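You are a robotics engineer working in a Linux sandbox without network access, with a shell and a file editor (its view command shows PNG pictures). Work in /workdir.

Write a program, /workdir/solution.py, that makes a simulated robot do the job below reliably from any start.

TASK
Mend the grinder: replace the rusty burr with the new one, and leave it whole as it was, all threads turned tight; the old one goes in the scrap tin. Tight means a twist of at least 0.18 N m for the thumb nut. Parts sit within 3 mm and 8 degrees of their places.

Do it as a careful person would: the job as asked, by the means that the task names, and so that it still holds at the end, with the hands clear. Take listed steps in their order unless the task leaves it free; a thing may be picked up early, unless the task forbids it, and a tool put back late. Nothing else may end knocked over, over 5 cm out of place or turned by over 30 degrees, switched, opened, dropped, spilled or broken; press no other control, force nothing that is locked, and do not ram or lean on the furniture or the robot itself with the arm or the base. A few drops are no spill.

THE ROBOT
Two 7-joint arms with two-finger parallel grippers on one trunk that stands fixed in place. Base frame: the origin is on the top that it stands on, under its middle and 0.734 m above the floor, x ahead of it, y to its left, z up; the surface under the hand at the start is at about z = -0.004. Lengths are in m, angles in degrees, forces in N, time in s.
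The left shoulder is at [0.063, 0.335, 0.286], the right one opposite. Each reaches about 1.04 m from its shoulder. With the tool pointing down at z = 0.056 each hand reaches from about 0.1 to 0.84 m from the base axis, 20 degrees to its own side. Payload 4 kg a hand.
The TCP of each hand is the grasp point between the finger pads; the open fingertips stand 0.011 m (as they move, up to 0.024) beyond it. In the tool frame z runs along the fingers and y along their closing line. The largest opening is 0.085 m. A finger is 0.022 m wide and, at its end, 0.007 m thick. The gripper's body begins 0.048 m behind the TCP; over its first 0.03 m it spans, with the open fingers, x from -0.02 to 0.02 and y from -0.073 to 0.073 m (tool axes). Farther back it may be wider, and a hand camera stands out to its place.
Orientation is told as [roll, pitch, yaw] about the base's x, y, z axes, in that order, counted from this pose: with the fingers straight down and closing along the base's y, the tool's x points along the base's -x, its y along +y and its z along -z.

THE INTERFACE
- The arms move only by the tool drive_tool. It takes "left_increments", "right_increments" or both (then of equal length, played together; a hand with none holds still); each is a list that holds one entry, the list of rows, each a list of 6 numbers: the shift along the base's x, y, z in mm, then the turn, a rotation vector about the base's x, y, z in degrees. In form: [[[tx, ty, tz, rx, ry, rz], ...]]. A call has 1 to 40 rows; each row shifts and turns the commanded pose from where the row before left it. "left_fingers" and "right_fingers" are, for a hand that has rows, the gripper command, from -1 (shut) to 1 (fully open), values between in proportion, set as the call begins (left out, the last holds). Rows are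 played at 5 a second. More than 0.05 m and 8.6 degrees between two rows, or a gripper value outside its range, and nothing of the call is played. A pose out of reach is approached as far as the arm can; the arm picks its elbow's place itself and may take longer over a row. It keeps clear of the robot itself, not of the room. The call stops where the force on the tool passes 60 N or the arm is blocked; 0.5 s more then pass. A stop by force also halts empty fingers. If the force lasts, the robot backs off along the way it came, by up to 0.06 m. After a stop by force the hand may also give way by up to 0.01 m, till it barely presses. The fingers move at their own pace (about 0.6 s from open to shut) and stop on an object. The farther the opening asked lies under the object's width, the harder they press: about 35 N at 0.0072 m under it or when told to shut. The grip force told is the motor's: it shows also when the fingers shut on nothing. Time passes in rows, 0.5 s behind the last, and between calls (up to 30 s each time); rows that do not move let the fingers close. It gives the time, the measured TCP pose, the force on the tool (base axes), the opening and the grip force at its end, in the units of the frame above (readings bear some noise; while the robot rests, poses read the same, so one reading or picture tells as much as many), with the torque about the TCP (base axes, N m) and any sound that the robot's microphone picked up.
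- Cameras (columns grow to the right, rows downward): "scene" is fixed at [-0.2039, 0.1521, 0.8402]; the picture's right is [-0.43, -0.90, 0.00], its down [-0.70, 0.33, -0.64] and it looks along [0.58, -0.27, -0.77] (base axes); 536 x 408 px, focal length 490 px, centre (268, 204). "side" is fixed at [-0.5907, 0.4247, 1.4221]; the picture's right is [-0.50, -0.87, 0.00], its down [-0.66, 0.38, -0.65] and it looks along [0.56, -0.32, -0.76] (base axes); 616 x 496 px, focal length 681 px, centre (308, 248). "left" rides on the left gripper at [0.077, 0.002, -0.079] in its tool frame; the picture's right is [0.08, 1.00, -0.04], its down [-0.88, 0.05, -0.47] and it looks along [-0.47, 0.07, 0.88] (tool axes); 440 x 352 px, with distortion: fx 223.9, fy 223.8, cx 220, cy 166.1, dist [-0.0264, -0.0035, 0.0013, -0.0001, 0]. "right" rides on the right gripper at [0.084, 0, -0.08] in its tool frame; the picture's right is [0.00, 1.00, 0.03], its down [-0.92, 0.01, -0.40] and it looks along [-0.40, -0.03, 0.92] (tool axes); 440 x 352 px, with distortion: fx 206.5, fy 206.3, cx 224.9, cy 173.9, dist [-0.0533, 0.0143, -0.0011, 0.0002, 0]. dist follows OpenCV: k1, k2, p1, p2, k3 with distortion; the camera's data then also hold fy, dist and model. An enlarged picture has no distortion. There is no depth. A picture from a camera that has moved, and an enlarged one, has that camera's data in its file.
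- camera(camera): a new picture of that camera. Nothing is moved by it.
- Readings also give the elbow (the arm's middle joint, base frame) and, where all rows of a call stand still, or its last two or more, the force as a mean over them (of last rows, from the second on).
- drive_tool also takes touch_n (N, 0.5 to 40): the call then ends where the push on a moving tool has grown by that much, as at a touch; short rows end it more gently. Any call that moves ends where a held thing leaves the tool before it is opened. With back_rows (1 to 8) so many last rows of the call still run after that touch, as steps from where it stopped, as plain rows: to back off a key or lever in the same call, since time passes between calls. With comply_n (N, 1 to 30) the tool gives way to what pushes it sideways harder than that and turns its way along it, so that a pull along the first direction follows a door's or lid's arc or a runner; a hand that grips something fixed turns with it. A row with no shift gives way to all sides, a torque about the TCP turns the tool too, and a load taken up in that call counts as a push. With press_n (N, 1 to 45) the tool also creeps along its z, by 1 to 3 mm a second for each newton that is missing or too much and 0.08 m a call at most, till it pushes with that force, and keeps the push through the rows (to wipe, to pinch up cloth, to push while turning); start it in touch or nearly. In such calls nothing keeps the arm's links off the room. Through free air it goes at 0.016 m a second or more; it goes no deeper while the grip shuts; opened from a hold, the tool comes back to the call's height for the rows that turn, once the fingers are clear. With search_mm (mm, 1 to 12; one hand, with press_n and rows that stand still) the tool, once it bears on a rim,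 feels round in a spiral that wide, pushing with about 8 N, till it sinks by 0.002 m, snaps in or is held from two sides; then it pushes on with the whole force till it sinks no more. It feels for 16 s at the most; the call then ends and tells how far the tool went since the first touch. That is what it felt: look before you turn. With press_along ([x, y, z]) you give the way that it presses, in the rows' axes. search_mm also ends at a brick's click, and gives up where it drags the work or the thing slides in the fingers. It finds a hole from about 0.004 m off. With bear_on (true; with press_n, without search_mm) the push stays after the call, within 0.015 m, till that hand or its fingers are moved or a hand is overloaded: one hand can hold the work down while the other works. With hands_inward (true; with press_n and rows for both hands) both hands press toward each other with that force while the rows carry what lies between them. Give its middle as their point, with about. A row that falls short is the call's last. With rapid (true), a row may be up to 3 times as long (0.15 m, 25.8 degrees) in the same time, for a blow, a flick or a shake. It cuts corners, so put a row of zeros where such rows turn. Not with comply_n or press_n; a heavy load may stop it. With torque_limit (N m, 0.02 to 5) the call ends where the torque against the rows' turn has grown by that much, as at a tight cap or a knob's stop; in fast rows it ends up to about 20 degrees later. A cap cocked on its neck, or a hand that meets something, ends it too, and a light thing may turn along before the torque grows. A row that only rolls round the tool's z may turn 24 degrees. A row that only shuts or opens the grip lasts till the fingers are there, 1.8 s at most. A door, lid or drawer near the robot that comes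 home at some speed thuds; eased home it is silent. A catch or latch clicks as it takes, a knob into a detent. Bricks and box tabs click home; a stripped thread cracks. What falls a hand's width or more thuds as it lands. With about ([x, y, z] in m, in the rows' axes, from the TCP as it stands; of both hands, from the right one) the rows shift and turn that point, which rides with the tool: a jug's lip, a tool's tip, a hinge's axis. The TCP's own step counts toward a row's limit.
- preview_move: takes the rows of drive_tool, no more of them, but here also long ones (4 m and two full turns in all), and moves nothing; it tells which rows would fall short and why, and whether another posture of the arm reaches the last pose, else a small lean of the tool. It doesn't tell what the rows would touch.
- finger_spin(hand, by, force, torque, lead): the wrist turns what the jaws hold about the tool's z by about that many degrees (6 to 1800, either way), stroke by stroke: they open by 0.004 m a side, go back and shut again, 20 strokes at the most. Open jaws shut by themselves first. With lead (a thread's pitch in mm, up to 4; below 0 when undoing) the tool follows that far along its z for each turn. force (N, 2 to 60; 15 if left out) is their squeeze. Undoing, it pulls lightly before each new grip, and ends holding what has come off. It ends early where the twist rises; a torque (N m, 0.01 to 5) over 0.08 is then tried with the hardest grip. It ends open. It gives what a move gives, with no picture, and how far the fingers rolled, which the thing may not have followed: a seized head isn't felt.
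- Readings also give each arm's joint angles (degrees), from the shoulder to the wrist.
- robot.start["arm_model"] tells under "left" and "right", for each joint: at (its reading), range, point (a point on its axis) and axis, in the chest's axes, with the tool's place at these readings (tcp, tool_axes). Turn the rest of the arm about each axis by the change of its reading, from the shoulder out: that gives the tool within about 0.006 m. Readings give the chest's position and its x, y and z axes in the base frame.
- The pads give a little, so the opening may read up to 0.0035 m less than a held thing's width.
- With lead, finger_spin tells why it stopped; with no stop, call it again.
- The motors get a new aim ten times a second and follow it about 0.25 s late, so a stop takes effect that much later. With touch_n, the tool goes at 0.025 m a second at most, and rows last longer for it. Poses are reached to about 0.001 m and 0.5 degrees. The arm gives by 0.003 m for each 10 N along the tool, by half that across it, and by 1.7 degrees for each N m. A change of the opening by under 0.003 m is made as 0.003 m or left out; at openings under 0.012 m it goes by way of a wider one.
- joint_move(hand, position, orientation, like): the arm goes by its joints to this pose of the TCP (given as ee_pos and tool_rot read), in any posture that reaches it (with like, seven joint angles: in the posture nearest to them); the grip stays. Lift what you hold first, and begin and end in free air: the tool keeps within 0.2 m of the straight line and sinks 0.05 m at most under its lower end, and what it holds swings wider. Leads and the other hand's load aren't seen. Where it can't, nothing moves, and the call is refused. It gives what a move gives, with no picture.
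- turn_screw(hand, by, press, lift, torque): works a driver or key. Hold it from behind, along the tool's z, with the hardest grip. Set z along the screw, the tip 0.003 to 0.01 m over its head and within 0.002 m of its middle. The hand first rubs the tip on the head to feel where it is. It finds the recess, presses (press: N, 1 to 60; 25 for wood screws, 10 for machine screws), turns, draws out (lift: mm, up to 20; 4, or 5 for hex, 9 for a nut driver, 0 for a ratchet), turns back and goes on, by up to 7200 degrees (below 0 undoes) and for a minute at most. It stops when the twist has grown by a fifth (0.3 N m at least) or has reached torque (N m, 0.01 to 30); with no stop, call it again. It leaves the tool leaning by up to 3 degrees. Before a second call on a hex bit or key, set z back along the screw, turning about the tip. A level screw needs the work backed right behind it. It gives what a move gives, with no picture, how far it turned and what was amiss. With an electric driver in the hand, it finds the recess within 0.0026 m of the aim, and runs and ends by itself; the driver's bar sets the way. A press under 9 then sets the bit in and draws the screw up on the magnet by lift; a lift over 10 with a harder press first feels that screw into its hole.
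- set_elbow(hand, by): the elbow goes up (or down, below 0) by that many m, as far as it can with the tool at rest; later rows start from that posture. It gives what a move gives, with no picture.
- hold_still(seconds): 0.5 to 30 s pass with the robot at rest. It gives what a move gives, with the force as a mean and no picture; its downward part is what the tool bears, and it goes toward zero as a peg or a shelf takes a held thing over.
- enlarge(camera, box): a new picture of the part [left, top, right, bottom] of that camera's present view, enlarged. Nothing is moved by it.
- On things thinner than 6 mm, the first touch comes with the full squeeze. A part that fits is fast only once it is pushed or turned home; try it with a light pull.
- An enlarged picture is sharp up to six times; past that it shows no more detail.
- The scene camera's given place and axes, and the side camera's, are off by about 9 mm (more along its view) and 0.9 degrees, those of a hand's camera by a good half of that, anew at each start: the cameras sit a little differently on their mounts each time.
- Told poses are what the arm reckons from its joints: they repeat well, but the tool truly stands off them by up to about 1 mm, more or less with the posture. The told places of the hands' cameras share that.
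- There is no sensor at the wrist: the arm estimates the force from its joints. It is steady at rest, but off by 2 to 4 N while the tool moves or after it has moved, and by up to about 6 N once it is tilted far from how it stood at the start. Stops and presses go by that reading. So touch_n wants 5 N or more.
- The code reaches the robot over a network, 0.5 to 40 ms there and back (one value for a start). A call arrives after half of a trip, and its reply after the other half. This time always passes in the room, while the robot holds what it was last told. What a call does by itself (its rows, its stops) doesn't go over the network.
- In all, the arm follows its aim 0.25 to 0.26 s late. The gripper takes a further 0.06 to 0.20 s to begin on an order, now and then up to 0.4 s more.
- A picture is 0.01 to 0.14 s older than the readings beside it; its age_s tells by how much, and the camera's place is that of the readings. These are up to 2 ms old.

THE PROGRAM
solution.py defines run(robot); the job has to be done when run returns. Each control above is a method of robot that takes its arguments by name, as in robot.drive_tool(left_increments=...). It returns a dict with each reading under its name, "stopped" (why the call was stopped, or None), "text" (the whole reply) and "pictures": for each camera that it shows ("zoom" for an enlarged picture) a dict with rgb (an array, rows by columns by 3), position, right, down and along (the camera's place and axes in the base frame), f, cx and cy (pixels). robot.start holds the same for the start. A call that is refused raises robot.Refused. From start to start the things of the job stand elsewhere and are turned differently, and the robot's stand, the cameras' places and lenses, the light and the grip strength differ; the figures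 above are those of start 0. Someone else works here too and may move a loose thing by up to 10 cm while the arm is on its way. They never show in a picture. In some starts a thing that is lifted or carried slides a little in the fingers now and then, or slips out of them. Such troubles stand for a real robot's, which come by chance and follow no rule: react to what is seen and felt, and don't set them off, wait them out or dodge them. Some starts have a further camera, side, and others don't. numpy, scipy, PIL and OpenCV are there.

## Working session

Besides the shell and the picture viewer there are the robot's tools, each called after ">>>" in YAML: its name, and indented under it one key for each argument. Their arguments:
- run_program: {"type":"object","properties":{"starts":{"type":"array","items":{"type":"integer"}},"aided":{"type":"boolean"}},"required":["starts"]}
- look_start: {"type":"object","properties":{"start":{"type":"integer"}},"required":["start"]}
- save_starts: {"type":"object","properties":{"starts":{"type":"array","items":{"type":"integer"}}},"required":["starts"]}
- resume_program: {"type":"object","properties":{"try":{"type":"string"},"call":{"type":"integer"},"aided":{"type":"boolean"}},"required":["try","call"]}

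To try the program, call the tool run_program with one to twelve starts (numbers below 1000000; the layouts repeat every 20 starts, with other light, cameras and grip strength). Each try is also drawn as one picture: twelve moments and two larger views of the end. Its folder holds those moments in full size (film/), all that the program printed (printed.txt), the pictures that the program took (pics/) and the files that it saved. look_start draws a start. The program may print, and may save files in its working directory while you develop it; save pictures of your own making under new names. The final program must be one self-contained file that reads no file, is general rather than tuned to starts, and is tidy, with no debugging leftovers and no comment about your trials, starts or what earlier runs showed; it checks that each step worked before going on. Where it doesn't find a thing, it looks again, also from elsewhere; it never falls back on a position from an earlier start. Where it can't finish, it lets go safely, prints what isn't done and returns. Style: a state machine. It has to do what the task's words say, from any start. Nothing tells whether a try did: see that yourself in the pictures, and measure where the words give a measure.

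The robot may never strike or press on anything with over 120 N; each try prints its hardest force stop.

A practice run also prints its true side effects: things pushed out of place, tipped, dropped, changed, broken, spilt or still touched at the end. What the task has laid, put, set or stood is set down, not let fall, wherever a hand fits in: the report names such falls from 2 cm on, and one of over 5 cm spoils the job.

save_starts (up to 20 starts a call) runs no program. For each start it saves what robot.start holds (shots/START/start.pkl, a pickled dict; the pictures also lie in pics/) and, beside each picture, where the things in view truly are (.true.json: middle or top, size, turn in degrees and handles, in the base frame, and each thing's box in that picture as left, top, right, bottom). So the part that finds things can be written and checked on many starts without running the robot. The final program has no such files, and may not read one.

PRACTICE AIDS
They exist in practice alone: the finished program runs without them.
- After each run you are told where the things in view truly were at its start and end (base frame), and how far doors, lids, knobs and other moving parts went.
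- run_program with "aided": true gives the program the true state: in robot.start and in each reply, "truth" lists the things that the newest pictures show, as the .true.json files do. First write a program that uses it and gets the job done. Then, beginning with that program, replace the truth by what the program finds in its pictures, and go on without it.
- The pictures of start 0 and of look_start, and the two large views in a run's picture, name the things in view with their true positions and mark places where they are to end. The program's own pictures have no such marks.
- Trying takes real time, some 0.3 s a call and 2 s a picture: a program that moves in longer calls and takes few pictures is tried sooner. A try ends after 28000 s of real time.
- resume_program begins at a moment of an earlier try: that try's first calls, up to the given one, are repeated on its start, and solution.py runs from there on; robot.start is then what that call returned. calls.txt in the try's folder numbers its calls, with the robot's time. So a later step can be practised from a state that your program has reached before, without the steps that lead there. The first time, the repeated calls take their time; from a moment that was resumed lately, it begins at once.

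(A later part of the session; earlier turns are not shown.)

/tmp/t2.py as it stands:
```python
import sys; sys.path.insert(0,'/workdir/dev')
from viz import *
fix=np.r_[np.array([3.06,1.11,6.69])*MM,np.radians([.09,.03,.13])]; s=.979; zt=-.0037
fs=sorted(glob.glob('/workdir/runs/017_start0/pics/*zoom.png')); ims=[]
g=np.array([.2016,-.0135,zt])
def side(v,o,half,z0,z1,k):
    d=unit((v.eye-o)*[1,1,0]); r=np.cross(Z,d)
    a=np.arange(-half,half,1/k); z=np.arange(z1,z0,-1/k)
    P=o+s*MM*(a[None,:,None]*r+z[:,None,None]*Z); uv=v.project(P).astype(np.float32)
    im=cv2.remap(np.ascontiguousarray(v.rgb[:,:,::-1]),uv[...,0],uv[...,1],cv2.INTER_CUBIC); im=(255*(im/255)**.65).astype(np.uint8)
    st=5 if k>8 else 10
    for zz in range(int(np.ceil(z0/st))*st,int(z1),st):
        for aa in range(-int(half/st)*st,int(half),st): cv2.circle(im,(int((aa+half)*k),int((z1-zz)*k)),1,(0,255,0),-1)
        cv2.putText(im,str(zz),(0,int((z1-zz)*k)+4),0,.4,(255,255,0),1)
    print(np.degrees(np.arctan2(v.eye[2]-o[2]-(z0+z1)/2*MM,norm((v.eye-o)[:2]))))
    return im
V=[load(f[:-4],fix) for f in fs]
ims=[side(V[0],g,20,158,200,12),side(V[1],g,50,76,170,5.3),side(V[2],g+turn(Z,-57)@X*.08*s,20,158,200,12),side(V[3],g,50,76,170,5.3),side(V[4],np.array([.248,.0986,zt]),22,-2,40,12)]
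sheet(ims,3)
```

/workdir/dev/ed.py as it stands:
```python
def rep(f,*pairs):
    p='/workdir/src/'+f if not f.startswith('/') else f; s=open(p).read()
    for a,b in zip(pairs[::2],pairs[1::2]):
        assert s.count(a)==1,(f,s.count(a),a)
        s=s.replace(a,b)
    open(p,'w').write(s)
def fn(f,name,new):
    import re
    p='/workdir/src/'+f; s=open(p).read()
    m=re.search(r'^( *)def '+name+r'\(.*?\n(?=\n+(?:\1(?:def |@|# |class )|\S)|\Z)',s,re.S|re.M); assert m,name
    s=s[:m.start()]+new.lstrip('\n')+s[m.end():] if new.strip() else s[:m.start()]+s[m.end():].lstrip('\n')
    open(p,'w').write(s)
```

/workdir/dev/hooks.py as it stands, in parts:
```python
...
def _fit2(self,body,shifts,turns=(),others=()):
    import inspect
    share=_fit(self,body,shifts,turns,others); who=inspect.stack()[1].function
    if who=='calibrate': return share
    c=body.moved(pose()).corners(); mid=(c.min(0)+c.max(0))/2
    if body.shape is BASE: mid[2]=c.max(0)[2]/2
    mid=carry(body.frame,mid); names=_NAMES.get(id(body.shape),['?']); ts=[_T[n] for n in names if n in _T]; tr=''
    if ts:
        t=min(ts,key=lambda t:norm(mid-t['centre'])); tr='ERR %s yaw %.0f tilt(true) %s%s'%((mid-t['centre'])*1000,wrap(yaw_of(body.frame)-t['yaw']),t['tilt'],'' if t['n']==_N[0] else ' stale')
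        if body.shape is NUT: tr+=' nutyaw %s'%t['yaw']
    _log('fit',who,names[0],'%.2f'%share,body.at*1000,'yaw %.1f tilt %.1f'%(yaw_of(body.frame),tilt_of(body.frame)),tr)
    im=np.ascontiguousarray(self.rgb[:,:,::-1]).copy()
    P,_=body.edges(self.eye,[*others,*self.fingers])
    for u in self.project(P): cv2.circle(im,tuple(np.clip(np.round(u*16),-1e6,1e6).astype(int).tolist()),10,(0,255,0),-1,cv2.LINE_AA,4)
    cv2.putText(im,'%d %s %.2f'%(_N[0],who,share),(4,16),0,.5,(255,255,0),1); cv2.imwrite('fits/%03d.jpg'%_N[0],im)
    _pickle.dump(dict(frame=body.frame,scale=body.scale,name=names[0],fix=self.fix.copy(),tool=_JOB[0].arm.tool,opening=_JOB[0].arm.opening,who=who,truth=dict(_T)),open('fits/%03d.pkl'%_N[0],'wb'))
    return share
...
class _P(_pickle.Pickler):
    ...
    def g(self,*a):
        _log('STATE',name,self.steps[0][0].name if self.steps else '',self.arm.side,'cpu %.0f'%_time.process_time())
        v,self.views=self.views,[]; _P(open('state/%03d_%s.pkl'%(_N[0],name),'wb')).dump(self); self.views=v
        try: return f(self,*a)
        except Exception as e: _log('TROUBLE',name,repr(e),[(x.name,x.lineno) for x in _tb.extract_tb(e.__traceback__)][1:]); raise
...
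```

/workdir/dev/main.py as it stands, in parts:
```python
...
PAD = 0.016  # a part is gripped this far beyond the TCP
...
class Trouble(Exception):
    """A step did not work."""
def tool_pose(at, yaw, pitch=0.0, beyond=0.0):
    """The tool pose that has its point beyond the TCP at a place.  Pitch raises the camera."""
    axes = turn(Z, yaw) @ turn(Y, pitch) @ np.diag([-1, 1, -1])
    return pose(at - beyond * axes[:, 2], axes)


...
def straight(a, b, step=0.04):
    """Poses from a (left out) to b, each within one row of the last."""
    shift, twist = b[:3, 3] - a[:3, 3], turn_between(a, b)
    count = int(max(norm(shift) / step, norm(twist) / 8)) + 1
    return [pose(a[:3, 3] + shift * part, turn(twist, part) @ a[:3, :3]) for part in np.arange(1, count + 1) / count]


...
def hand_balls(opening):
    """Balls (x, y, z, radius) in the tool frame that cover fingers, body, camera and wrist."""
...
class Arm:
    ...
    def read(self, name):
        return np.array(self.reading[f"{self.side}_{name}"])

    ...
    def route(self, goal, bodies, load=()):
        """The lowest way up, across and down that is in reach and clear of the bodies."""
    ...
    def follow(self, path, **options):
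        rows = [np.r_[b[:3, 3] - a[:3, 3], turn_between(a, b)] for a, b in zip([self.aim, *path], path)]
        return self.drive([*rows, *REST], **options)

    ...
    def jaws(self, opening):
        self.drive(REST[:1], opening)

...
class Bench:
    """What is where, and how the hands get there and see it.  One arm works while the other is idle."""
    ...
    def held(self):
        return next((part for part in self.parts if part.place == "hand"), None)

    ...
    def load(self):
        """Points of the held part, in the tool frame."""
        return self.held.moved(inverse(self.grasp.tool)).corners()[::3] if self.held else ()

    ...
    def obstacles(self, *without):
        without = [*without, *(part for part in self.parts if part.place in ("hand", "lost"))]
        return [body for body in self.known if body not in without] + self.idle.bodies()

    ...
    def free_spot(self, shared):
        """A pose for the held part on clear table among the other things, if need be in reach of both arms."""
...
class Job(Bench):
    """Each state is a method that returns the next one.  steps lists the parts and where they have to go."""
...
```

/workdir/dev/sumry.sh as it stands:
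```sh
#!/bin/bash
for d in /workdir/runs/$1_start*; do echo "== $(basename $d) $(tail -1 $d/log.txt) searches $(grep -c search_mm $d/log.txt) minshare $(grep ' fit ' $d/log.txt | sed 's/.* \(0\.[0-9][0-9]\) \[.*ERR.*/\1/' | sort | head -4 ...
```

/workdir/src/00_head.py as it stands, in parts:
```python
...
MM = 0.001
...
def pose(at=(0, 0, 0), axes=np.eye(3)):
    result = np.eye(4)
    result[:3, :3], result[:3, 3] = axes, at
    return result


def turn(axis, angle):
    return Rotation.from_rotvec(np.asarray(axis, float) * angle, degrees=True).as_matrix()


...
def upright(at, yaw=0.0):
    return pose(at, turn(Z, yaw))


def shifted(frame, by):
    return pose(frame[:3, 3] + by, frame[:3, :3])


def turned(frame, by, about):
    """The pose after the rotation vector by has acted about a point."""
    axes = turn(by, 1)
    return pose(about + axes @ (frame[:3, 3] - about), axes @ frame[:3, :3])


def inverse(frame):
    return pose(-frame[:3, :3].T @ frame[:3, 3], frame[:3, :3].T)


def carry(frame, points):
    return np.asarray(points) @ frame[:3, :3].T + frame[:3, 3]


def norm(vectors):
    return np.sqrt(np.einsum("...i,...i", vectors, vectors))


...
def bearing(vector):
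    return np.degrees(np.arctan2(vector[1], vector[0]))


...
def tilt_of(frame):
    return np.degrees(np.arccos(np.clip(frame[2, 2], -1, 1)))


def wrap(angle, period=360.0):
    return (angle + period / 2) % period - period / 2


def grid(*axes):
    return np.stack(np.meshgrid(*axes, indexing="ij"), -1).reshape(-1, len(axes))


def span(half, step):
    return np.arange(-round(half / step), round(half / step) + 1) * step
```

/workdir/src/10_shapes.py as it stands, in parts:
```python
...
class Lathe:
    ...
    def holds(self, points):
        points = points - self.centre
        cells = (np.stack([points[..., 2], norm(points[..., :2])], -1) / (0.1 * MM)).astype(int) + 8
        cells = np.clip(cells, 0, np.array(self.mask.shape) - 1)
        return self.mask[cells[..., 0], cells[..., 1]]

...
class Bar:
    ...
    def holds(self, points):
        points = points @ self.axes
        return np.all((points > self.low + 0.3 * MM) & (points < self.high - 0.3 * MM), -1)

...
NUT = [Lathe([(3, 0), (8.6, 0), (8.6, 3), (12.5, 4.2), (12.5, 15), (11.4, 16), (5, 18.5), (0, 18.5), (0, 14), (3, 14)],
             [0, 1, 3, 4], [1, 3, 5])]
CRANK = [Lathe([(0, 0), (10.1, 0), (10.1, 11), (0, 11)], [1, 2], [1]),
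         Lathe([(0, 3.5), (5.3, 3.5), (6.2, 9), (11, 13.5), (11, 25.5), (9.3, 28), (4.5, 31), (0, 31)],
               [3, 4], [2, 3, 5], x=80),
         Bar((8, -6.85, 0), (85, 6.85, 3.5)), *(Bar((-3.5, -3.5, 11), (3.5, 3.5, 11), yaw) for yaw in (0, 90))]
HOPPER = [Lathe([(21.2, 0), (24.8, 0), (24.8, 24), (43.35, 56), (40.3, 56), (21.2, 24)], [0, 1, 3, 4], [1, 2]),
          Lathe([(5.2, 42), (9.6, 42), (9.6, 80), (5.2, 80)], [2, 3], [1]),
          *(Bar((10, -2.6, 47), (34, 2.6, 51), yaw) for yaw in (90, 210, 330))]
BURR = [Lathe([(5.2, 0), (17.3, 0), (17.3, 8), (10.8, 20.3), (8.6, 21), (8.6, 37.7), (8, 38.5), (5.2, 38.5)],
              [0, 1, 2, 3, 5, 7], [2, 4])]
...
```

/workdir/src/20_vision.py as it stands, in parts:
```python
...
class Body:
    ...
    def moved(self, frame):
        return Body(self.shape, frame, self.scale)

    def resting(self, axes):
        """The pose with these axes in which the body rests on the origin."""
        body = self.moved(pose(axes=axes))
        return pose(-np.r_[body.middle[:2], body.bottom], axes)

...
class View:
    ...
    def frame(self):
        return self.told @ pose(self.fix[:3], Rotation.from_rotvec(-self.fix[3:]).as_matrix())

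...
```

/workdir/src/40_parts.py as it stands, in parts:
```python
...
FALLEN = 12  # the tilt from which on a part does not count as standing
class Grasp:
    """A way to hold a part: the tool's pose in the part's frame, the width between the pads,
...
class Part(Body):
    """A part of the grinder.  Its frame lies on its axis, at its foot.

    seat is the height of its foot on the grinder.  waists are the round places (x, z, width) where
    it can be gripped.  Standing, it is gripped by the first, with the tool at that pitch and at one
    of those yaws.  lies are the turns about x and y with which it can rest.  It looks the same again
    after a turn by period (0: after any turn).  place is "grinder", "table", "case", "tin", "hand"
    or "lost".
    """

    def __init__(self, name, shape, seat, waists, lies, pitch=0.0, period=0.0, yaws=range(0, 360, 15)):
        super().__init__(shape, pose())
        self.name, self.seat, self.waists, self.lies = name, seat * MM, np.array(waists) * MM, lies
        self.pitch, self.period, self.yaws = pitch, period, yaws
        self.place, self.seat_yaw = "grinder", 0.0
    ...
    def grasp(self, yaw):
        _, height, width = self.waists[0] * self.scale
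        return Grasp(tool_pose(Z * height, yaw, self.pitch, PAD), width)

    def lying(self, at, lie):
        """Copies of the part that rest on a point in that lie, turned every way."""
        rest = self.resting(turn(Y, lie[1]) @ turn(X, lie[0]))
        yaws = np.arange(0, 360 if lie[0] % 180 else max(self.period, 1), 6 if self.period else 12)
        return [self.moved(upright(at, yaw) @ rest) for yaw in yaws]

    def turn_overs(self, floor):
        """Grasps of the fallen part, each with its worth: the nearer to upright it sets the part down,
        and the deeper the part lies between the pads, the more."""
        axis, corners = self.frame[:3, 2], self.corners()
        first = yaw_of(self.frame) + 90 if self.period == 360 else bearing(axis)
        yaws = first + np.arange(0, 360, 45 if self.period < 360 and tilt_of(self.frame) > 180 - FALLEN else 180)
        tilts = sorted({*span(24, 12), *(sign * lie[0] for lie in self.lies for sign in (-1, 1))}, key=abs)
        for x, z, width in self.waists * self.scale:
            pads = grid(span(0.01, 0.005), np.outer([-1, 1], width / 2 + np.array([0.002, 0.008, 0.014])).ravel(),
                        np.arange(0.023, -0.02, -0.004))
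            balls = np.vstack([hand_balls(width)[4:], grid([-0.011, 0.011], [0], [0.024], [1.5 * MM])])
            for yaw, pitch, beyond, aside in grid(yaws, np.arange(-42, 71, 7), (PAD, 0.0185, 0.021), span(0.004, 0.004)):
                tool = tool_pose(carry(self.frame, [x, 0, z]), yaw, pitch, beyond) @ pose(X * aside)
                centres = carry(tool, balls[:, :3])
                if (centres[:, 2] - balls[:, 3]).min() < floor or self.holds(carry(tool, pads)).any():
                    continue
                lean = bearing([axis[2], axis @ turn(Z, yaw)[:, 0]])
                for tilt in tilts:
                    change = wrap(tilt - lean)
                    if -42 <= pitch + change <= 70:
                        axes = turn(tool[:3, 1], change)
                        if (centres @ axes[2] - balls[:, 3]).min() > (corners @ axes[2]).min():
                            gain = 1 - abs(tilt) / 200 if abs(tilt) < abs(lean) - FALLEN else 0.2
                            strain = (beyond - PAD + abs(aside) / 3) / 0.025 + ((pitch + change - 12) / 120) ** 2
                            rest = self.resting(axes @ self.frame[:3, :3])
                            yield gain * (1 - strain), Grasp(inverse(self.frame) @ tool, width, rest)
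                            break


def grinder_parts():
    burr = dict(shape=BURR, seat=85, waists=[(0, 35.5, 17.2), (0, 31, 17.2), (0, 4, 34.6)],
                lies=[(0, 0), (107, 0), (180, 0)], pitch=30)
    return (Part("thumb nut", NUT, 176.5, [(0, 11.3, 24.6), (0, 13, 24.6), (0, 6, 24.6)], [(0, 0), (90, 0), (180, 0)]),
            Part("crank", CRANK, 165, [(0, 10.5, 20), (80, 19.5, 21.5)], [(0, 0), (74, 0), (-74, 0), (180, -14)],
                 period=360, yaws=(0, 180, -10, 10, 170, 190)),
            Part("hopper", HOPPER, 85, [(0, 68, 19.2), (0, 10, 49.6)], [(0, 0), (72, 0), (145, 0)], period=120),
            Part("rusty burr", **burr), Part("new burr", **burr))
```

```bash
        stands = tilt_of(self.grasp.rest) == 0 and not self.part.fallen
        sits_well = stands and self.sight_in_hand() and self.setbacks % 3 < 2
        return self.mount if self.goal == "grinder" and sits_well else self.set_down

    def set_down(self):
        """Stand the part in the tin, or else on the table."""
        arm, part, place = self.arm, self.part, "table"
        if self.goal == "tin" and not part.fallen:
            frame, merit = self.best_put(self.tin.at, "tin")
            if merit > 0:
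                self.stand_off(shifted(frame @ self.grasp.tool, Z * 0.08), 0.07)
                if not self.sight_tin([arm.look(self.tin, 0.06)]) and not any(map(self.sight_tin, self.prowl(self.tin))):
                    raise Trouble("the scrap tin is not to be seen")
                frame, merit = self.best_put(self.tin.at + Z * TIN_FLOOR, "tin")
                place = "tin" if merit > 0 else "table"
        if place == "table":
            frame = self.free_spot(shared=self.goal != "table")
        self.travel(shifted(frame @ self.grasp.tool, Z * 0.045))
        self.sight_in_hand()
        goal = frame @ self.grasp.tool
        touched = arm.feel(shifted(goal, Z * 0.012), 0.03, 9) or arm.feel(shifted(goal, -Z * 0.015))
        if not touched or not self.holding() or (arm.tool - goal)[2, 3] > 0.012:
            raise Trouble(f"the {part.name} did not come down on the {place}")
        self.let_go(place)
        return self.check

    def let_go(self, place):
        part, frame = self.part, self.held_frame
        if tilt_of(frame) < 30:
            frame = upright(frame[:3, 3], yaw_of(frame))
        part.place, part.frame = place, frame
        if place != "grinder":
            part.frame = shifted(frame, Z * (self.floor(part.middle)[1] - part.bottom))
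        self.arm.jaws(self.grasp.opening)
        self.arm.rise(self.hover(part))

    def mount(self):
        """Lower the part over the shaft, down to its seat."""
        arm, part = self.arm, self.part
        if part is self.nut:
            part.seat_yaw = self.stroke()[1] - heading(self.grasp.tool)
        elif not part.period:
            part.seat_yaw = yaw_of(self.best_put(self.seat(part)[:3, 3], "grinder")[0])

        def over(height):
            return shifted(self.seat(part), Z * height) @ self.grasp.tool

        if self.access(arm, part, "grinder", [over(0)], self.grasp.opening)[0] <= 0:
            return self.set_down
        clear = self.clearing(part)
        self.stand_off(over(clear + 0.025), 0.04)
        self.sight_grinder()
        arm.move(over(clear + 0.025))
        arm.move(over(clear + 0.012))
        if not self.sight_in_hand():
            return self.set_down
        arm.move(over(clear + 0.004), 0.005)
        goal = over(-0.005)
        for attempt in range(6):
            arm.feel(goal, 0.003)
            if not self.holding():
                raise Trouble(f"the {part.name} left the fingers")
            if self.over_seat(part) < (0.0085 if part is self.nut else 0.0025):
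                break
            if attempt % 2:
                arm.drive(REST, press_n=8, search_mm=3, press_along=[0, 0, -1])
                goal = shifted(goal, (arm.tool - goal)[:3, 3] * [0.8, 0.8, 0])
            else:
                arm.move(shifted(goal, Z * ((arm.tool - goal)[2, 3] + 0.003)))
        else:
            raise Trouble(f"the {part.name} does not go down the shaft")
        if part is self.nut:
            return self.start_thread
        self.let_go("grinder")
        return self.check

    def start_thread(self):
        """Give the nut its first stroke, about its own axis, before letting go of it."""
        arm, nut, (low, high) = self.arm, self.nut, self.stroke()
        nut.frame, pressed = upright(self.held_frame[:3, 3]), shifted(arm.aim, -Z * MM)
        stopped = arm.follow([turned(pressed, -Z * angle, nut.at) for angle in np.arange(0, high - low, 8)])
        nut.place = "grinder"
        if stopped:
            raise Trouble(stopped)
        arm.jaws(self.grasp.opening)
        arm.move(nut.frame @ nut.grasp(low).tool)
        return self.screw_on

    def screw_on(self):
        """Turn the nut down with a light grip, stroke by stroke, till it is seen to go no lower."""
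        arm, nut, (low, high) = self.arm, self.nut, self.stroke()
        feed, heights = THREAD_PITCH * (high - low) / 360, []
        recent = int(1.2 * THREAD_PITCH / feed) + 1
        while len(heights) * feed < 0.012:
            arm.roll((high - heading(arm.aim) + 30) % 360 - 30)
            if not self.sight_part(nut, 0.002):
                raise Trouble("the thumb nut is not on the shaft")
            heights.append(self.over_seat(nut))
            arm.move(upright(nut.at) @ nut.grasp(high).tool)
            if len(heights) > recent and heights[-1] < 0.002 and heights[-1 - recent] - heights[-1] < recent * feed / 2:
                return self.tighten
            if len(heights) * feed > 0.005 and min(heights) > max(heights[0] - 0.0015, 0.002):
                break
            arm.jaws(self.grasp.width - 0.004)
            arm.roll(low - high, -feed)
            arm.jaws(self.grasp.opening)
        raise Trouble("the thumb nut does not run down its thread")

    def tighten(self):
        """Twist the nut with the hardest grip.  The twist that it took is what goes when the fingers open."""
        arm, (low, high), twists = self.arm, self.stroke(), [0.0]
        for _ in range(int(min(high - low, 120) / 8)):
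            self.close()
            arm.roll(-8)
            loaded = arm.twist
            arm.jaws(self.grasp.opening)
            twists.append(loaded - arm.twist)
            if sorted(twists)[-2] > 1.4 * TIGHT:
                break
        if sorted(twists)[-2] < 1.1 * TIGHT:
            return self.screw_on
        arm.rise(HOVER)
        return self.check

    def check(self):
        """See that the part is where it was put."""
        part = self.part
        if not self.sight_part(part, 0.006 if part.place == "grinder" else 0.012):
            return self.search
        if part.place == "tin" and not self.in_tin(part):
            part.place = "table"
        if part.place == "grinder":
            askew = part.period and abs(wrap(yaw_of(part.frame) - part.seat_yaw)) > 5
            if askew or self.over_seat(part) > 0.003:
                raise Trouble(f"the {part.name} does not sit in its place")
        return self.next_step

    def next_step(self):
        part = self.part
        if part.place == self.goal and (part.place == "tin" or not part.fallen):
            self.steps.pop(0)
            self.setbacks = self.effort = 0
        elif self.setbacks % 3 == 2:
            self.setbacks += 1
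        return self.approach if self.steps else self.finish

    def recover(self):
        """After a setback: draw the hand clear, and take the step up again from where things are."""
        self.arm.drive(REST)
        if not self.steps:
            return None
        if self.new not in self.known:
            return self.survey
        if self.holding():
            return self.lift
        if self.held:
            self.part.place, self.part.frame = "lost", self.held_frame
        self.withdraw()
        return self.approach

    def withdraw(self):
        arm = self.arm
        arm.jaws(max(arm.opening, self.grasp.opening) if self.grasp else 0.085)
        arm.follow(straight(arm.aim, shifted(arm.aim, Z * np.clip(0.27 - arm.tool[2, 3], 0, 0.12)), 0.02))

    def finish(self):
        print("The grinder is mended.")
        self.travel(self.arm.home)

    def give_up(self):
        """Put down what is held, where it meets a support, and tell what is left."""
        print("Not done:", "; ".join(f"{part.name} to the {goal}" for part, goal in self.steps))
        with contextlib.suppress(Trouble, ValueError, self.robot.Refused):
            if self.holding():
                self.lift()
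                self.travel(shifted(self.free_spot(shared=False) @ self.grasp.tool, Z * 0.045))
        with contextlib.suppress(self.robot.Refused):
            if self.holding():
                self.arm.feel(shifted(self.arm.aim, Z * (self.table - self.arm.aim[2, 3])), 0.005)
            self.withdraw()


def run(robot):
    Job(robot).run()
E
cat > t1.py <<'E'
from ed import *
rep('00_head.py','import itertools','import contextlib\nimport itertools')
rep('30_arm.py','''    def feel(self, goal, step=0.002):
        """Move gently; tell whether something was touched on the way."""
        return bool(self.follow(straight(self.aim, goal, step), touch_n=6))''','''    def feel(self, goal, step=0.002, force=6):
        """Move gently; tell whether something was touched on the way."""
        return bool(self.follow(straight(self.aim, goal, step), touch_n=force))''')
rep('40_parts.py','''    def grasp(self, yaw):''','''    def settle(self, frame):
        """Take over a measured pose.  Of the yaws that look alike, a standing part keeps the nearest."""
        if tilt_of(frame) <= FALLEN:
            change = wrap(yaw_of(frame) - yaw_of(self.frame), self.period) if self.period else 0
            frame = upright(frame[:3, 3], yaw_of(self.frame) + change)
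        self.frame = frame

    def grasp(self, yaw):''','return tilt_of(self.frame) > 12','return tilt_of(self.frame) > FALLEN','THREAD_PITCH = 1.0 * MM\n','THREAD_PITCH = 1.0 * MM\nFALLEN = 12  # the tilt from which on a part does not count as standing\n',
'abs(lean) - 12 else','abs(lean) - FALLEN else','> 168 else','> 180 - FALLEN else')
rep('/workdir/dev/hooks.py',",in_hand=_JOB[0].in_hand","","('Job','Arm',","('Job','Grasp','Arm',","right_up inspect follow_grinder","postpone start_thread")
E
python t1.py; python build.py hooks.py; cat > t2.py <<'E'
from viz import *
import time
for p in grinder_parts()[:4]:
    for lie in p.lies[1:]+([(47,0)] if p.name=='thumb nut' else []):
      for sc in (.96,1.04):
        p.scale=sc; p.frame=p.lying(np.array([.4,0,0]),lie)[0].frame; t=time.time(); G=sorted(p.turn_overs(0.0),key=lambda e:-e[0]); o=[]
        seen=set()
        for w,g in G:
            T=p.frame@g.tool; P=g.rest@g.tool; pit=lambda T:round(bearing([-T[2,2],T[2,0]])); k=np.sign(pit(T)-10)
            if k in seen: continue
            seen.add(k); o.append('w%.2f pick %d put %d tilt %d wd %d'%(w,pit(T),pit(P),round(tilt_of(g.rest)),g.width*1000))
        print(p.name,lie,sc,len(G),'%.1fs'%(time.time()-t),o)
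E
python t2.py
```

```text
thumb nut (90, 0) 0.96 546 0.3s ['w0.86 pick 70 put -8 tilt 12 wd 23', 'w0.75 pick -28 put 50 tilt 12 wd 23']
thumb nut (90, 0) 1.04 666 0.3s ['w0.86 pick 70 put -8 tilt 12 wd 25', 'w0.82 pick -42 put 24 tilt 24 wd 25']
thumb nut (180, 0) 0.96 856 0.5s ['w0.43 pick 70 put -20 tilt 90 wd 23', 'w0.39 pick -42 put 48 tilt 90 wd 23']
thumb nut (180, 0) 1.04 1088 0.6s ['w0.43 pick 70 put -20 tilt 90 wd 25', 'w0.39 pick -42 put 48 tilt 90 wd 25']
thumb nut (47, 0) 0.96 534 0.3s ['w1.00 pick -35 put 12 tilt 0 wd 23', 'w0.96 pick 35 put -12 tilt 0 wd 23']
thumb nut (47, 0) 1.04 635 0.3s ['w1.00 pick -35 put 12 tilt 0 wd 25', 'w1.00 pick 56 put 9 tilt 0 wd 25']
crank (74, 0) 0.96 289 0.3s ['w0.95 pick -35 put 39 tilt 0 wd 20', 'w0.93 pick 70 put -4 tilt 0 wd 20']
crank (74, 0) 1.04 321 0.4s ['w0.98 pick 70 put -4 tilt 0 wd 22', 'w0.97 pick -42 put 32 tilt 0 wd 22']
crank (-74, 0) 0.96 289 0.3s ['w0.95 pick -35 put 39 tilt 0 wd 20', 'w0.93 pick 70 put -4 tilt 0 wd 20']
crank (-74, 0) 1.04 321 0.4s ['w0.98 pick 70 put -4 tilt 0 wd 22', 'w0.97 pick -42 put 32 tilt 0 wd 22']
crank (180, -14) 0.96 0 0.0s []
crank (180, -14) 1.04 0 0.0s []
hopper (72, 0) 0.96 410 0.4s ['w0.99 pick 70 put -2 tilt 0 wd 18', 'w0.98 pick -42 put 30 tilt 0 wd 18']
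hopper (72, 0) 1.04 453 0.5s ['w0.99 pick 70 put -2 tilt 0 wd 19', 'w0.98 pick -42 put 30 tilt 0 wd 19']
hopper (145, 0) 0.96 322 0.4s ['w0.63 pick 70 put -3 tilt 72 wd 18', 'w0.62 pick -42 put 31 tilt 72 wd 47']
hopper (145, 0) 1.04 367 0.4s ['w0.63 pick 70 put -3 tilt 72 wd 19', 'w0.62 pick -42 put 31 tilt 72 wd 19']
rusty burr (107, 0) 0.96 392 0.2s ['w0.75 pick 70 put -13 tilt 24 wd 33', 'w0.69 pick -42 put 41 tilt 24 wd 33']
rusty burr (107, 0) 1.04 440 0.2s ['w0.79 pick 70 put -13 tilt 24 wd 35', 'w0.69 pick -42 put 41 tilt 24 wd 35']
rusty burr (180, 0) 0.96 1224 0.7s ['w0.46 pick 70 put -3 tilt 107 wd 33', 'w0.45 pick -42 put 31 tilt 107 wd 33']
rusty burr (180, 0) 1.04 1224 0.7s ['w0.46 pick 70 put -3 tilt 107 wd 35', 'w0.45 pick -42 put 31 tilt 107 wd 35']
```

```bash
cd /workdir/dev; cat > t1.py <<'E'
from ed import *
fn('40_parts.py','turn_overs','''
    def turn_overs(self, floor):
        """Grasps of the fallen part, each with its worth: the nearer to upright it sets the part down,
        the deeper the part lies between the pads and the less the tool leans, the more."""
        axis, corners = self.frame[:3, 2], self.corners()
        yaws = bearing(axis) + np.arange(0, 360, 45 if tilt_of(self.frame) > 180 - FALLEN else 180)
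        tilts = sorted({*span(24, 12), *self.lies, *np.negative(self.lies)}, key=abs)
        pitches = np.arange(-35, 64, 7)
        for x, z, width in self.waists * self.scale:
            across = np.outer([-1, 1], width / 2 + np.array([0.002, 0.008, 0.014])).ravel()
            pads = grid(span(0.01, 0.01), across, [0.023, 0.016, 0.008, 0, -0.02])
            balls = np.vstack([hand_balls(width)[4:] + [0, 0, 0, 0.005], grid([-0.011, 0.011], [0], [0.024], [MM])])
            for yaw, pitch, out, aside in grid(yaws, pitches, (0, 0.0025, 0.005), span(0.004, 0.004)):
                tool = tool_pose(carry(self.frame, [x, 0, z]), yaw, pitch, PAD + out) @ pose(X * aside)
                centres, way_in = carry(tool, balls[:, :3]), carry(tool, pads)[:, None] + np.linspace(0, Z * 0.05, 26)
                if (centres[:, 2] - balls[:, 3]).min() < floor or self.holds(way_in).any():
                    continue
                lean = bearing([axis[2], axis @ turn(Z, yaw)[:, 0]])
                for tilt in tilts:
                    put = pitch + wrap(tilt - lean)
                    axes = turn(tool[:3, 1], put - pitch)
                    clear = (centres @ axes[2] - balls[:, 3]).min() > (corners @ axes[2]).min()
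                    if clear and pitches[0] <= put <= pitches[-1]:
                        gain = 1 - abs(tilt) / 200 if abs(tilt) < abs(lean) - 2 * FALLEN or tilt == 0 else 0.2
                        strain = (out + abs(aside) / 3) / 0.025 + ((pitch - 12) ** 2 + (put - 12) ** 2) / 140 ** 2
                        rest = self.resting(axes @ self.frame[:3, :3])
                        yield gain * (1 - strain), Grasp(inverse(self.frame) @ tool, width, rest)
                        break
''')
fn('40_parts.py','lying','''
    def lying(self, at, lie):
        """Copies of the part that rest on a point in that lie, turned every way."""
        rest = self.resting(turn(X, lie))
        yaws = np.arange(0, 360 if lie % 180 else max(self.period, 1), 7.5 if self.period else 12)
        return [self.moved(upright(at, yaw) @ rest) for yaw in yaws]
''')
fn('40_parts.py','grinder_parts','''
def grinder_parts():
    burr = dict(shape=BURR, seat=85, waists=[(0, 35.5, 17.2), (0, 31, 17.2), (0, 4, 34.6)], lies=(0, 107, 180))
    return (Part("thumb nut", NUT, 176.5, [(0, 11.3, 24.6), (0, 13, 24.6), (0, 6, 24.6)], (0, 47, 90, 180)),
            Part("crank", CRANK, 165, [(0, 10.5, 20), (80, 19.5, 21.5)], (0, 74, -74, 90, -90),
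                 period=360, yaws=(0, 180, -10, 10, 170, 190)),
            Part("hopper", HOPPER, 85, [(0, 68, 19.2), (0, 10, 49.6)], (0, 72, 145), period=120),
            Part("rusty burr", pitch=30, **burr), Part("new burr", pitch=30, **burr))
''')
rep('40_parts.py','lies are the turns about x and y with which it can rest.  It looks the same again\n    after','lies are the tilts, about its x, at which it can rest.  It looks the same again\n    after')
rep('/workdir/dev/hooks.py','def run(robot):','''_MODE=open('/workdir/dev/mode.txt').read().split(); _rng=np.random.default_rng(); _dropped=set()
_travel=Bench.travel
def _travel2(self,goal):
    if 'drop' in _MODE and self.held and len(self.steps) not in _dropped and str(len(self.steps)) in _MODE:
        _dropped.add(len(self.steps)); arm=self.arm; path=arm.route(goal,self.obstacles(),self.load())
        if 'low' in _MODE:
            f=self.free_spot(False); g=shifted(f@self.grasp.tool,Z*.06); _travel(self,g)
            ax=g[:3,0] if self.held is self.crank else g[:3,1]; a=_rng.uniform(50,62)*(1 if self.held.pitch==0 else -1)
            arm.follow(straight(arm.aim,turned(g,ax*a,g[:3,3])))
        else:
            arm.follow(path[:_rng.integers(1,min(len(path),12))]); arm.follow(straight(arm.aim,turned(arm.aim,np.r_[_rng.normal(size=2)*7,0],arm.aim[:3,3])))
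        arm.jaws(.06); arm.jaws(0); raise Trouble('TEST DROP')
    _travel(self,goal)
Bench.travel=_travel2
_next=Job.next_step
def _next2(self):
    s=_next(self)
    return None if 'end%d'%len(self.steps) in _MODE else s
Job.next_step=_next2
def run(robot):''',"cv2.imwrite('fits/%03d.jpg'%_N[0],im)","_K[_N[0]]=k=_K.get(_N[0],-1)+1; tag='%03d'%_N[0]+('_%d'%k if k else ''); cv2.imwrite('fits/%s.jpg'%tag,im)","open('fits/%03d.pkl'%_N[0],'wb')","open('fits/%s.pkl'%tag,'wb')","_T={};","_T={}; _K={};")
E
python t1.py; echo none > mode.txt; python build.py hooks.py; sed -i 's/+(\[(47,0)\].*:$/:/; s/for sc in (.96,1.04)/for sc in (.96,)/' t2.py; python t2.py
```

```text
thumb nut 47 0.96 584 0.4s ['w0.94 pick 35 put -12 tilt 0 wd 23', 'w0.92 pick -28 put 19 tilt 0 wd 23']
thumb nut 90 0.96 564 0.4s ['w0.78 pick -14 put 52 tilt 24 wd 23', 'w0.73 pick 42 put -24 tilt 24 wd 23']
thumb nut 180 0.96 936 0.8s ['w0.33 pick 56 put -34 tilt 90 wd 23', 'w0.33 pick -35 put 55 tilt 90 wd 23']
crank 74 0.96 334 0.5s ['w0.86 pick -28 put 46 tilt 0 wd 20', 'w0.86 pick 42 put -32 tilt 0 wd 20']
crank -74 0.96 334 0.5s ['w0.86 pick -28 put 46 tilt 0 wd 20', 'w0.86 pick 42 put -32 tilt 0 wd 20']
crank 90 0.96 232 0.4s ['w0.76 pick -7 put 59 tilt 24 wd 20', 'w0.65 pick 49 put -29 tilt 12 wd 20']
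crank -90 0.96 232 0.4s ['w0.76 pick -7 put 59 tilt 24 wd 20', 'w0.65 pick 49 put -29 tilt 12 wd 20']
hopper 72 0.96 393 0.6s ['w0.87 pick 49 put -23 tilt 0 wd 18', 'w0.87 pick -21 put 51 tilt 0 wd 18']
hopper 145 0.96 270 0.5s ['w0.55 pick 49 put -24 tilt 72 wd 47', 'w0.55 pick -28 put 45 tilt 72 wd 47']
rusty burr 107 0.96 359 0.3s ['w0.63 pick 63 put -20 tilt 24 wd 33', 'w0.59 pick -28 put 55 tilt 24 wd 33']
rusty burr 180 0.96 1080 0.9s ['w0.40 pick 49 put -24 tilt 107 wd 33', 'w0.40 pick -28 put 45 tilt 107 wd 33']
```

>>> run_program:
  starts: [8,9,10,11]
  aided: true

```text
start 8: the program ran to its end; ended at 679 s after 298 calls; force stops 0; side effects: none; picture: runs/022_start8/film.png
truly, at the start (base frame, m): grinder base middle [0.35, -0.223, 0.089], turned 31.0 degrees; burr middle [0.262, -0.068, 0.015], turned 5.0 degrees; brass hopper middle [0.35, -0.223, 0.119], turned 31.0 degrees; grinder crank middle [0.385, -0.202, 0.171], turned 31.0 degrees; thumb nut middle [0.35, -0.223, 0.179], turned 92.0 degrees; rusty burr middle [0.35, -0.223, 0.098], turned 31.0 degrees; scrap top [0.73, -0.093, 0.001], turned 19.0 degrees; grinder leaflet middle [0.415, 0.194, 0.129], turned 15.0 degrees
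truly, at the end (base frame, m): grinder base middle [0.389, -0.022, 0.089], turned 62.0 degrees; burr middle [0.262, -0.068, 0.015], turned 5.0 degrees; brass hopper middle [0.389, -0.022, 0.119], turned 5.0 degrees; grinder crank middle [0.131, -0.13, 0.012], turned 120.0 degrees; thumb nut middle [0.471, -0.062, 0.006], turned 109.0 degrees; rusty burr middle [0.389, -0.022, 0.098], turned 82.0 degrees; scrap top [0.73, -0.093, 0.001], turned 19.0 degrees; grinder leaflet middle [0.415, 0.194, 0.129], turned 15.0 degrees; scrap tin middle [0.73, -0.093, 0.01], turned 19.0 degrees
Not done: hopper to the table; rusty burr to the tin; new burr to the grinder; hopper to the grinder; crank to the grinder; thumb nut to the grinder

start 9: the program ran to its end; ended at 737 s after 371 calls; force stops 0; side effects: none; picture: runs/022_start9/film.png
truly, at the start (base frame, m): grinder base middle [0.483, 0.172, 0.092], turned 158.0 degrees; burr middle [0.669, 0.047, 0.014], turned 136.0 degrees; brass hopper middle [0.483, 0.172, 0.124], turned 158.0 degrees; grinder crank middle [0.444, 0.188, 0.179], turned 158.0 degrees; thumb nut middle [0.483, 0.172, 0.188], turned 5.0 degrees; rusty burr middle [0.483, 0.172, 0.102], turned 158.0 degrees; scrap top [0.216, 0.088, -0.001], turned -175.0 degrees; grinder leaflet middle [0.421, -0.209, 0.127], turned 167.0 degrees; scrap tin middle [0.216, 0.088, 0.008], turned -175.0 degrees
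truly, at the end (base frame, m): grinder base middle [0.484, 0.172, 0.092], turned 158.0 degrees; burr middle [0.484, 0.172, 0.102], turned 151.0 degrees; brass hopper middle [0.484, 0.172, 0.124], turned 159.0 degrees; grinder crank middle [0.445, 0.189, 0.181], turned 156.0 degrees; thumb nut middle [0.484, 0.172, 0.187], turned 125.0 degrees; rusty burr middle [0.217, 0.088, 0.019], turned 148.0 degrees; scrap top [0.216, 0.088, -0.001], turned -175.0 degrees
The grinder is mended.

start 10: the program ran to its end; ended at 590 s after 306 calls; force stops 0; side effects: none; picture: runs/022_start10/film.png
truly, at the start (base frame, m): grinder base middle [0.489, 0.054, 0.085], turned 153.0 degrees; burr middle [0.724, 0.053, 0.012], turned -157.0 degrees; brass hopper middle [0.489, 0.054, 0.115], turned 153.0 degrees; grinder crank middle [0.453, 0.073, 0.168], turned 153.0 degrees; thumb nut middle [0.489, 0.054, 0.176], turned -23.0 degrees; rusty burr middle [0.489, 0.054, 0.095], turned 153.0 degrees; scrap top [0.315, 0.108, -0.003], turned -177.0 degrees; grinder leaflet middle [0.587, -0.21, 0.126], turned 159.0 degrees; scrap tin middle [0.315, 0.108, 0.005], turned -177.0 degrees
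truly, at the end (base frame, m): grinder base middle [0.49, 0.053, 0.085], turned 153.0 degrees; burr middle [0.49, 0.053, 0.095], turned -127.0 degrees; brass hopper middle [0.49, 0.053, 0.115], turned 152.0 degrees; grinder crank middle [0.455, 0.071, 0.17], turned 152.0 degrees; thumb nut middle [0.49, 0.053, 0.175], turned -122.0 degrees; rusty burr middle [0.316, 0.107, 0.016], turned 167.0 degrees; scrap top [0.315, 0.108, -0.003], turned -177.0 degrees
The grinder is mended.

start 11: the program ran to its end; ended at 606 s after 329 calls; force stops 0; side effects: none; picture: runs/022_start11/film.png
truly, at the start (base frame, m): grinder base middle [0.235, -0.039, 0.094], turned -75.0 degrees; burr middle [0.179, 0.259, 0.017], turned -89.0 degrees; brass hopper middle [0.235, -0.039, 0.126], turned -75.0 degrees; grinder crank middle [0.246, -0.08, 0.18], turned -75.0 degrees; thumb nut middle [0.235, -0.039, 0.19], turned -87.0 degrees; rusty burr middle [0.235, -0.039, 0.104], turned -75.0 degrees; scrap top [0.165, -0.207, 0.001], turned -97.0 degrees; grinder leaflet middle [0.485, -0.001, 0.13], turned -109.0 degrees; scrap tin middle [0.165, -0.207, 0.01], turned -97.0 degrees
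truly, at the end (base frame, m): grinder base middle [0.248, -0.159, 0.105], turned -65.0 degrees; burr middle [0.197, 0.222, 0.017], turned -133.0 degrees; brass hopper middle [0.036, 0.161, 0.039], turned 151.0 degrees; grinder crank middle [0.316, 0.161, 0.013], turned 0.0 degrees; thumb nut middle [0.156, 0.121, 0.007], turned -16.0 degrees; rusty burr middle [0.25, -0.158, 0.115], turned -89.0 degrees; scrap top [0.133, -0.233, 0.001], turned -88.0 degrees; grinder leaflet middle [0.485, -0.001, 0.13], turned -109.0 degrees
Not done: new burr to the grinder; hopper to the grinder; crank to the grinder; thumb nut to the grinder
```

```bash
cd /workdir; bash dev/sumry.sh 022 5; cat > dev/moved.py <<'E'
import pickle,glob,sys,numpy as np
np.set_printoptions(precision=0,suppress=True)
for d in sorted(glob.glob('/workdir/runs/%s_start*'%sys.argv[1])):
    last={}
    for f in sorted(glob.glob(d+'/fits/*.pkl')):
        T=pickle.load(open(f,'rb'))['truth']
        for k in ('grinder base','scrap tin','grinder leaflet'):
            t=T.get(k)
            if not t: continue
            c=np.array(t['centre'])*1000
            if k in last and np.linalg.norm(c-last[k][0])>2: print(d[-7:],k,last[k][1],'->',t['n'],last[k][0],c)
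            last[k]=(c,t['n'])
E
python dev/moved.py 022
```

```text
== 022_start10 306   590 END real 670 searches 1 minshare 0.49 0.62 0.65 0.68 
== 022_start11 329   606 END real 628 searches 0 minshare 0.00 0.05 0.06 0.06 
141   313 TROUBLE lift Trouble("stopped in row 5 (left hand): the force on the tool changed by as much as was asked; the commanded pose now lies on the row's line, as far
143   315 TROUBLE lift Trouble("stopped in row 1 (left hand): the force on the tool changed by as much as was asked; the commanded pose now lies on the row's line, as far
151   324 TROUBLE lift Trouble("stopped in row 3 (left hand): the force on the tool changed by as much as was asked; the commanded pose now lies on the row's line, as far
155   330 TROUBLE set_down Trouble('stopped in row 8 (left hand): the held thing left the tool; the commanded pose is now the measured one') [('set_down', 1400), ('stand_
158   333 STATE search rusty burr left cpu 29
== 022_start8 298   680 END real 887 searches 0 minshare 0.12 0.12 0.13 0.13 
115   260 TROUBLE lift Trouble("stopped in row 3 (left hand): the force on the tool changed by as much as was asked; the commanded pose now lies on the row's line, as far
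117   262 TROUBLE lift Trouble("stopped in row 2 (left hand): the force on the tool changed by as much as was asked; the commanded pose now lies on the row's line, as far
119   268 TROUBLE lift Trouble('the hand did not follow') [('lift', 1389), ('rise', 751), ('move', 748), ('go', 742)]
123   274 HEARD ['heard: thud', 'stopped in row 10 (left hand): the held thing left the tool; the commanded pose is now the measured one']
123   274 TROUBLE set_down Trouble('stopped in row 10 (left hand): the held thing left the tool; the commanded pose is now the measured one') [('set_down', 1407), ('_trav
== 022_start9 371   737 END real 850 searches 2 minshare 0.35 0.36 0.37 0.38 
130   291 TROUBLE lift Trouble('stopped in row 7 (left hand): the held thing left the tool; the commanded pose is now the measured one') [('lift', 1389), ('rise', 751), (
133   294 STATE search rusty burr left cpu 27
206   439 TROUBLE mount Trouble('stopped in row 4 (left hand): the held thing left the tool; the commanded pose is now the measured one') [('mount', 1440), ('stand_off', 
209   443 STATE search crank left cpu 34
257   548 TROUBLE start_thread Trouble('the hand did not follow') [('start_thread', 1473)]
start11 grinder base 137 -> 154 [235. -40.  94.] [237. -38. 155.]
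start11 grinder base 154 -> 162 [237. -38. 155.] [ 248. -159.  105.]
start11 scrap tin 154 -> 162 [ 165. -207.   10.] [ 133. -233.   10.]
_start8 grinder base 111 -> 122 [ 350. -223.   89.] [ 349. -221.  180.]
_start8 grinder base 122 -> 130 [ 349. -221.  180.] [387. -16.  89.]
```

```bash
cd /workdir; cat > dev/lg.sh <<'E'
#!/bin/bash
awk -v a=$2 -v b=$3 '$1>=a && $1<=b' /workdir/runs/$1/log.txt | sed -E "s/ +/ /g; s/\[ /[/g; s/ \]/]/g; s/,//g; s/ q \[[^]]*\]//; s/stopped in //; s/\((left|right) hand\): //; s/the force on the tool changed.*/TOUCH/; s/'//g; s/(left|right)_fingers/f/; s/\. drive//" | cut -c1-${4:-150}
E
chmod +x dev/lg.sh; dev/lg.sh 022_start8 110 122;  dev/lg.sh 022_start11 136 154
```

```text
110 251 fit sight brass hopper 0.87 [349.4 -223.2 77.9] yaw 31.4 tilt 0.0 ERR [-0.6 -0.2 -1.9] yaw 0 tilt(true) 0
111 251 fit sight brass hopper 0.87 [349.4 -223.2 77.9] yaw 31.5 tilt 0.0 ERR [-0.6 -0.2 -1.8] yaw 0 tilt(true) 0
111 251 STATE grip hopper left cpu 24
112 253  l 3 [348.9 -223.1 241.8] [0.1 -0.1 31.3] F [0.7 -0.7 -1.4] Mz -0.1 w 34.3 0.1 
113 257  l 5 {touch_n: 9} [349.2 -223.4 160.3] [0.2 -0.1 31.4] F [0.8 -1.9 0.0] Mz -0.02 w 34.3 0.1 
114 258  l 1 {f: -1.0} [349.3 -223.5 160.5] [0.2 -0.1 31.4] F [0.8 -2.2 0.2] Mz -0.02 w 18.9 35.3 
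114 258 STATE lift hopper left cpu 24
115 260  l 10 {touch_n: 14} [348.2 -220.6 187.1] [0.4 -0.1 31.3] F [-2.8 3.3 -1.8] Mz -0.24 w 6.5 34.6 ["row 3 TOUCH
115 260 TROUBLE lift Trouble("row 3 TOUCH
115 260 STATE recover hopper left cpu 24
116 261  l 2 [348.8 -221.5 187.5] [0.5 -0.1 31.3] F [-2.6 2.9 -2.1] Mz -0.23 w 6.5 34.6 
116 261 STATE lift hopper left cpu 24
117 262  l 8 {touch_n: 14} [348.8 -222.2 185.8] [0.2 -0.2 31.3] F [-1.8 2.0 -8.0] Mz -0.01 w 6.5 34.8 ["row 2 TOUCH
117 262 TROUBLE lift Trouble("row 2 TOUCH
117 262 STATE recover hopper left cpu 24
118 263  l 2 [348.9 -222.1 185.8] [0.2 0.1 31.3] F [-2.6 1.1 -8.3] Mz -0.09 w 6.5 34.8 
118 263 STATE lift hopper left cpu 24
119 268  l 9 {touch_n: 14} [349.7 -223. 263.5] [1.5 0.1 31.3] F [-1.2 -1.3 -17.1] Mz -0.22 w 5.3 33.2 
119 268 TROUBLE lift Trouble(the hand did not follow) [(lift 1389) (rise 751) (move 748) (go 742)]
119 268 STATE recover hopper left cpu 24
120 269  l 2 [349.7 -223.1 263.5] [1.5 0.1 31.3] F [-1.2 -1.2 -17.1] Mz -0.21 w 5.3 33.4 
120 269 STATE lift hopper left cpu 24
121 270  l 3 {touch_n: 14} [349.5 -223.5 281.2] [1.1 0.1 31.3] F [-0.6 -1.6 -19.0] Mz -0.16 w 5.3 33.2 
122 270 fit sight_in_hand brass hopper 0.41 [359.3 -215.2 188.6] yaw 36.0 tilt 16.1 ERR [0.4 0.7 16.3] yaw 5 tilt(true) 1
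122 270 STATE set_down hopper left cpu 25
136 303 fit sight grinder base 0.93 [235.3 -39. -4.2] yaw -74.7 tilt 0.0 ERR [0.3 1. -1.4] yaw 0 tilt(true) 0
137 303 fit sight burr 0.56 [235.2 -39.3 83.9] yaw 0.0 tilt 0.0 ERR [0.2 0.7 -0.3] yaw 75 tilt(true) 0
137 303 STATE grip rusty burr left cpu 28
138 305  l 3 [240.7 -34.3 220.1] [0.2 30.0 45.2] F [2.4 0.6 -0.1] Mz 0.01 w 33.3 0.1 
139 309  l 5 {touch_n: 9} [240.7 -34.2 134.3] [0.2 29.9 45.2] F [3.3 0.8 0.8] Mz -0.04 w 33.3 0.1 
140 310  l 1 {f: -1.0} [240.5 -33.9 134.4] [0.2 29.9 45.2] F [2.0 2.1 1.0] Mz -0.07 w 17.7 33.6 
140 310 STATE lift rusty burr left cpu 28
141 313  l 11 {touch_n: 14} [239.8 -33.5 187.4] [0.2 29.6 45.1] F [2.1 4.7 1.4] Mz -0.29 w 9.3 33.7 ["row 5 TOUCH
141 313 TROUBLE lift Trouble("row 5 TOUCH
141 313 STATE recover rusty burr left cpu 28
142 314  l 2 [239.8 -33.5 187.4] [0.2 29.6 45.0] F [1.5 4.8 0.3] Mz -0.28 w 9.3 33.8 
142 314 STATE lift rusty burr left cpu 28
143 315  l 7 {touch_n: 14} [238.8 -34.5 187.9] [0.1 29.6 44.7] F [1.3 -0.2 -3.4] Mz -0.32 w 9.3 33.9 ["row 1 TOUCH
143 315 TROUBLE lift Trouble("row 1 TOUCH
143 315 STATE recover rusty burr left cpu 28
144 316  l 2 [238.9 -34.3 187.8] [0.1 30.2 44.8] F [-0.7 1.5 -2.0] Mz -0.38 w 9.3 33.8 
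144 316 STATE lift rusty burr left cpu 28
145 317  l 7 {touch_n: 14} [239.2 -35.5 190.3] [-0.2 30.1 44.7] F [1.4 2.7 1.6] Mz -0.16 w 8.1 34.1 ["row 1 TOUCH
145 317 TROUBLE lift Trouble("row 1 TOUCH
145 317 STATE recover rusty burr left cpu 28
146 318  l 2 [239.2 -35.5 190.3] [-0.2 30.1 44.7] F [1.3 2.6 1.6] Mz -0.15 w 8.1 33.7 
146 318 STATE lift rusty burr left cpu 28
147 319  l 7 {touch_n: 14} [237.9 -36.2 191.3] [0.3 30.2 44.9] F [-1.1 1.7 -0.2] Mz -0.13 w 6.9 34.0 ["row 1 TOUCH
147 319 TROUBLE lift Trouble("row 1 TOUCH
147 319 STATE recover rusty burr left cpu 28
148 320  l 2 [237.9 -36.2 191.3] [0.3 30.2 44.9] F [-1.2 1.6 -0.3] Mz -0.11 w 6.9 34.2 
148 320 STATE lift rusty burr left cpu 28
149 321  l 7 {touch_n: 14} [239.3 -34.1 191.] [0.1 29.6 45.0] F [2.6 3.5 -6.6] Mz -0.14 w 6.9 34.5 ["row 1 TOUCH
149 321 TROUBLE lift Trouble("row 1 TOUCH
149 321 STATE recover rusty burr left cpu 28
150 322  l 2 [239.3 -34.1 190.9] [0.2 29.7 44.9] F [0.2 3.6 -5.1] Mz -0.12 w 6.9 34.3 
150 322 STATE lift rusty burr left cpu 28
151 324  l 7 {touch_n: 14} [239.8 -34.1 207.3] [0.1 29.8 45.0] F [3.1 1.1 -17.0] Mz -0.03 w 6.9 33.6 ["row 3 TOUCH
151 324 TROUBLE lift Trouble("row 3 TOUCH
151 324 STATE recover rusty burr left cpu 28
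152 325  l 2 [240.2 -34. 207.6] [0.1 29.7 45.0] F [3.5 1.1 -17.4] Mz 0.0 w 6.9 33.4 
152 325 STATE lift rusty burr left cpu 28
153 328  l 6 {touch_n: 14} [240.2 -34. 255.5] [0.1 29.7 45.0] F [3.2 0.4 -17.4] Mz -0.1 w 6.9 34.2 
154 328 fit sight_in_hand burr 0.54 [227.8 -46. 209.7] yaw -0.2 tilt 1.5 ERR [-8.8 -7.6 64.5] yaw 54 tilt(true) 0
154 328 STATE set_down rusty burr left cpu 29
```

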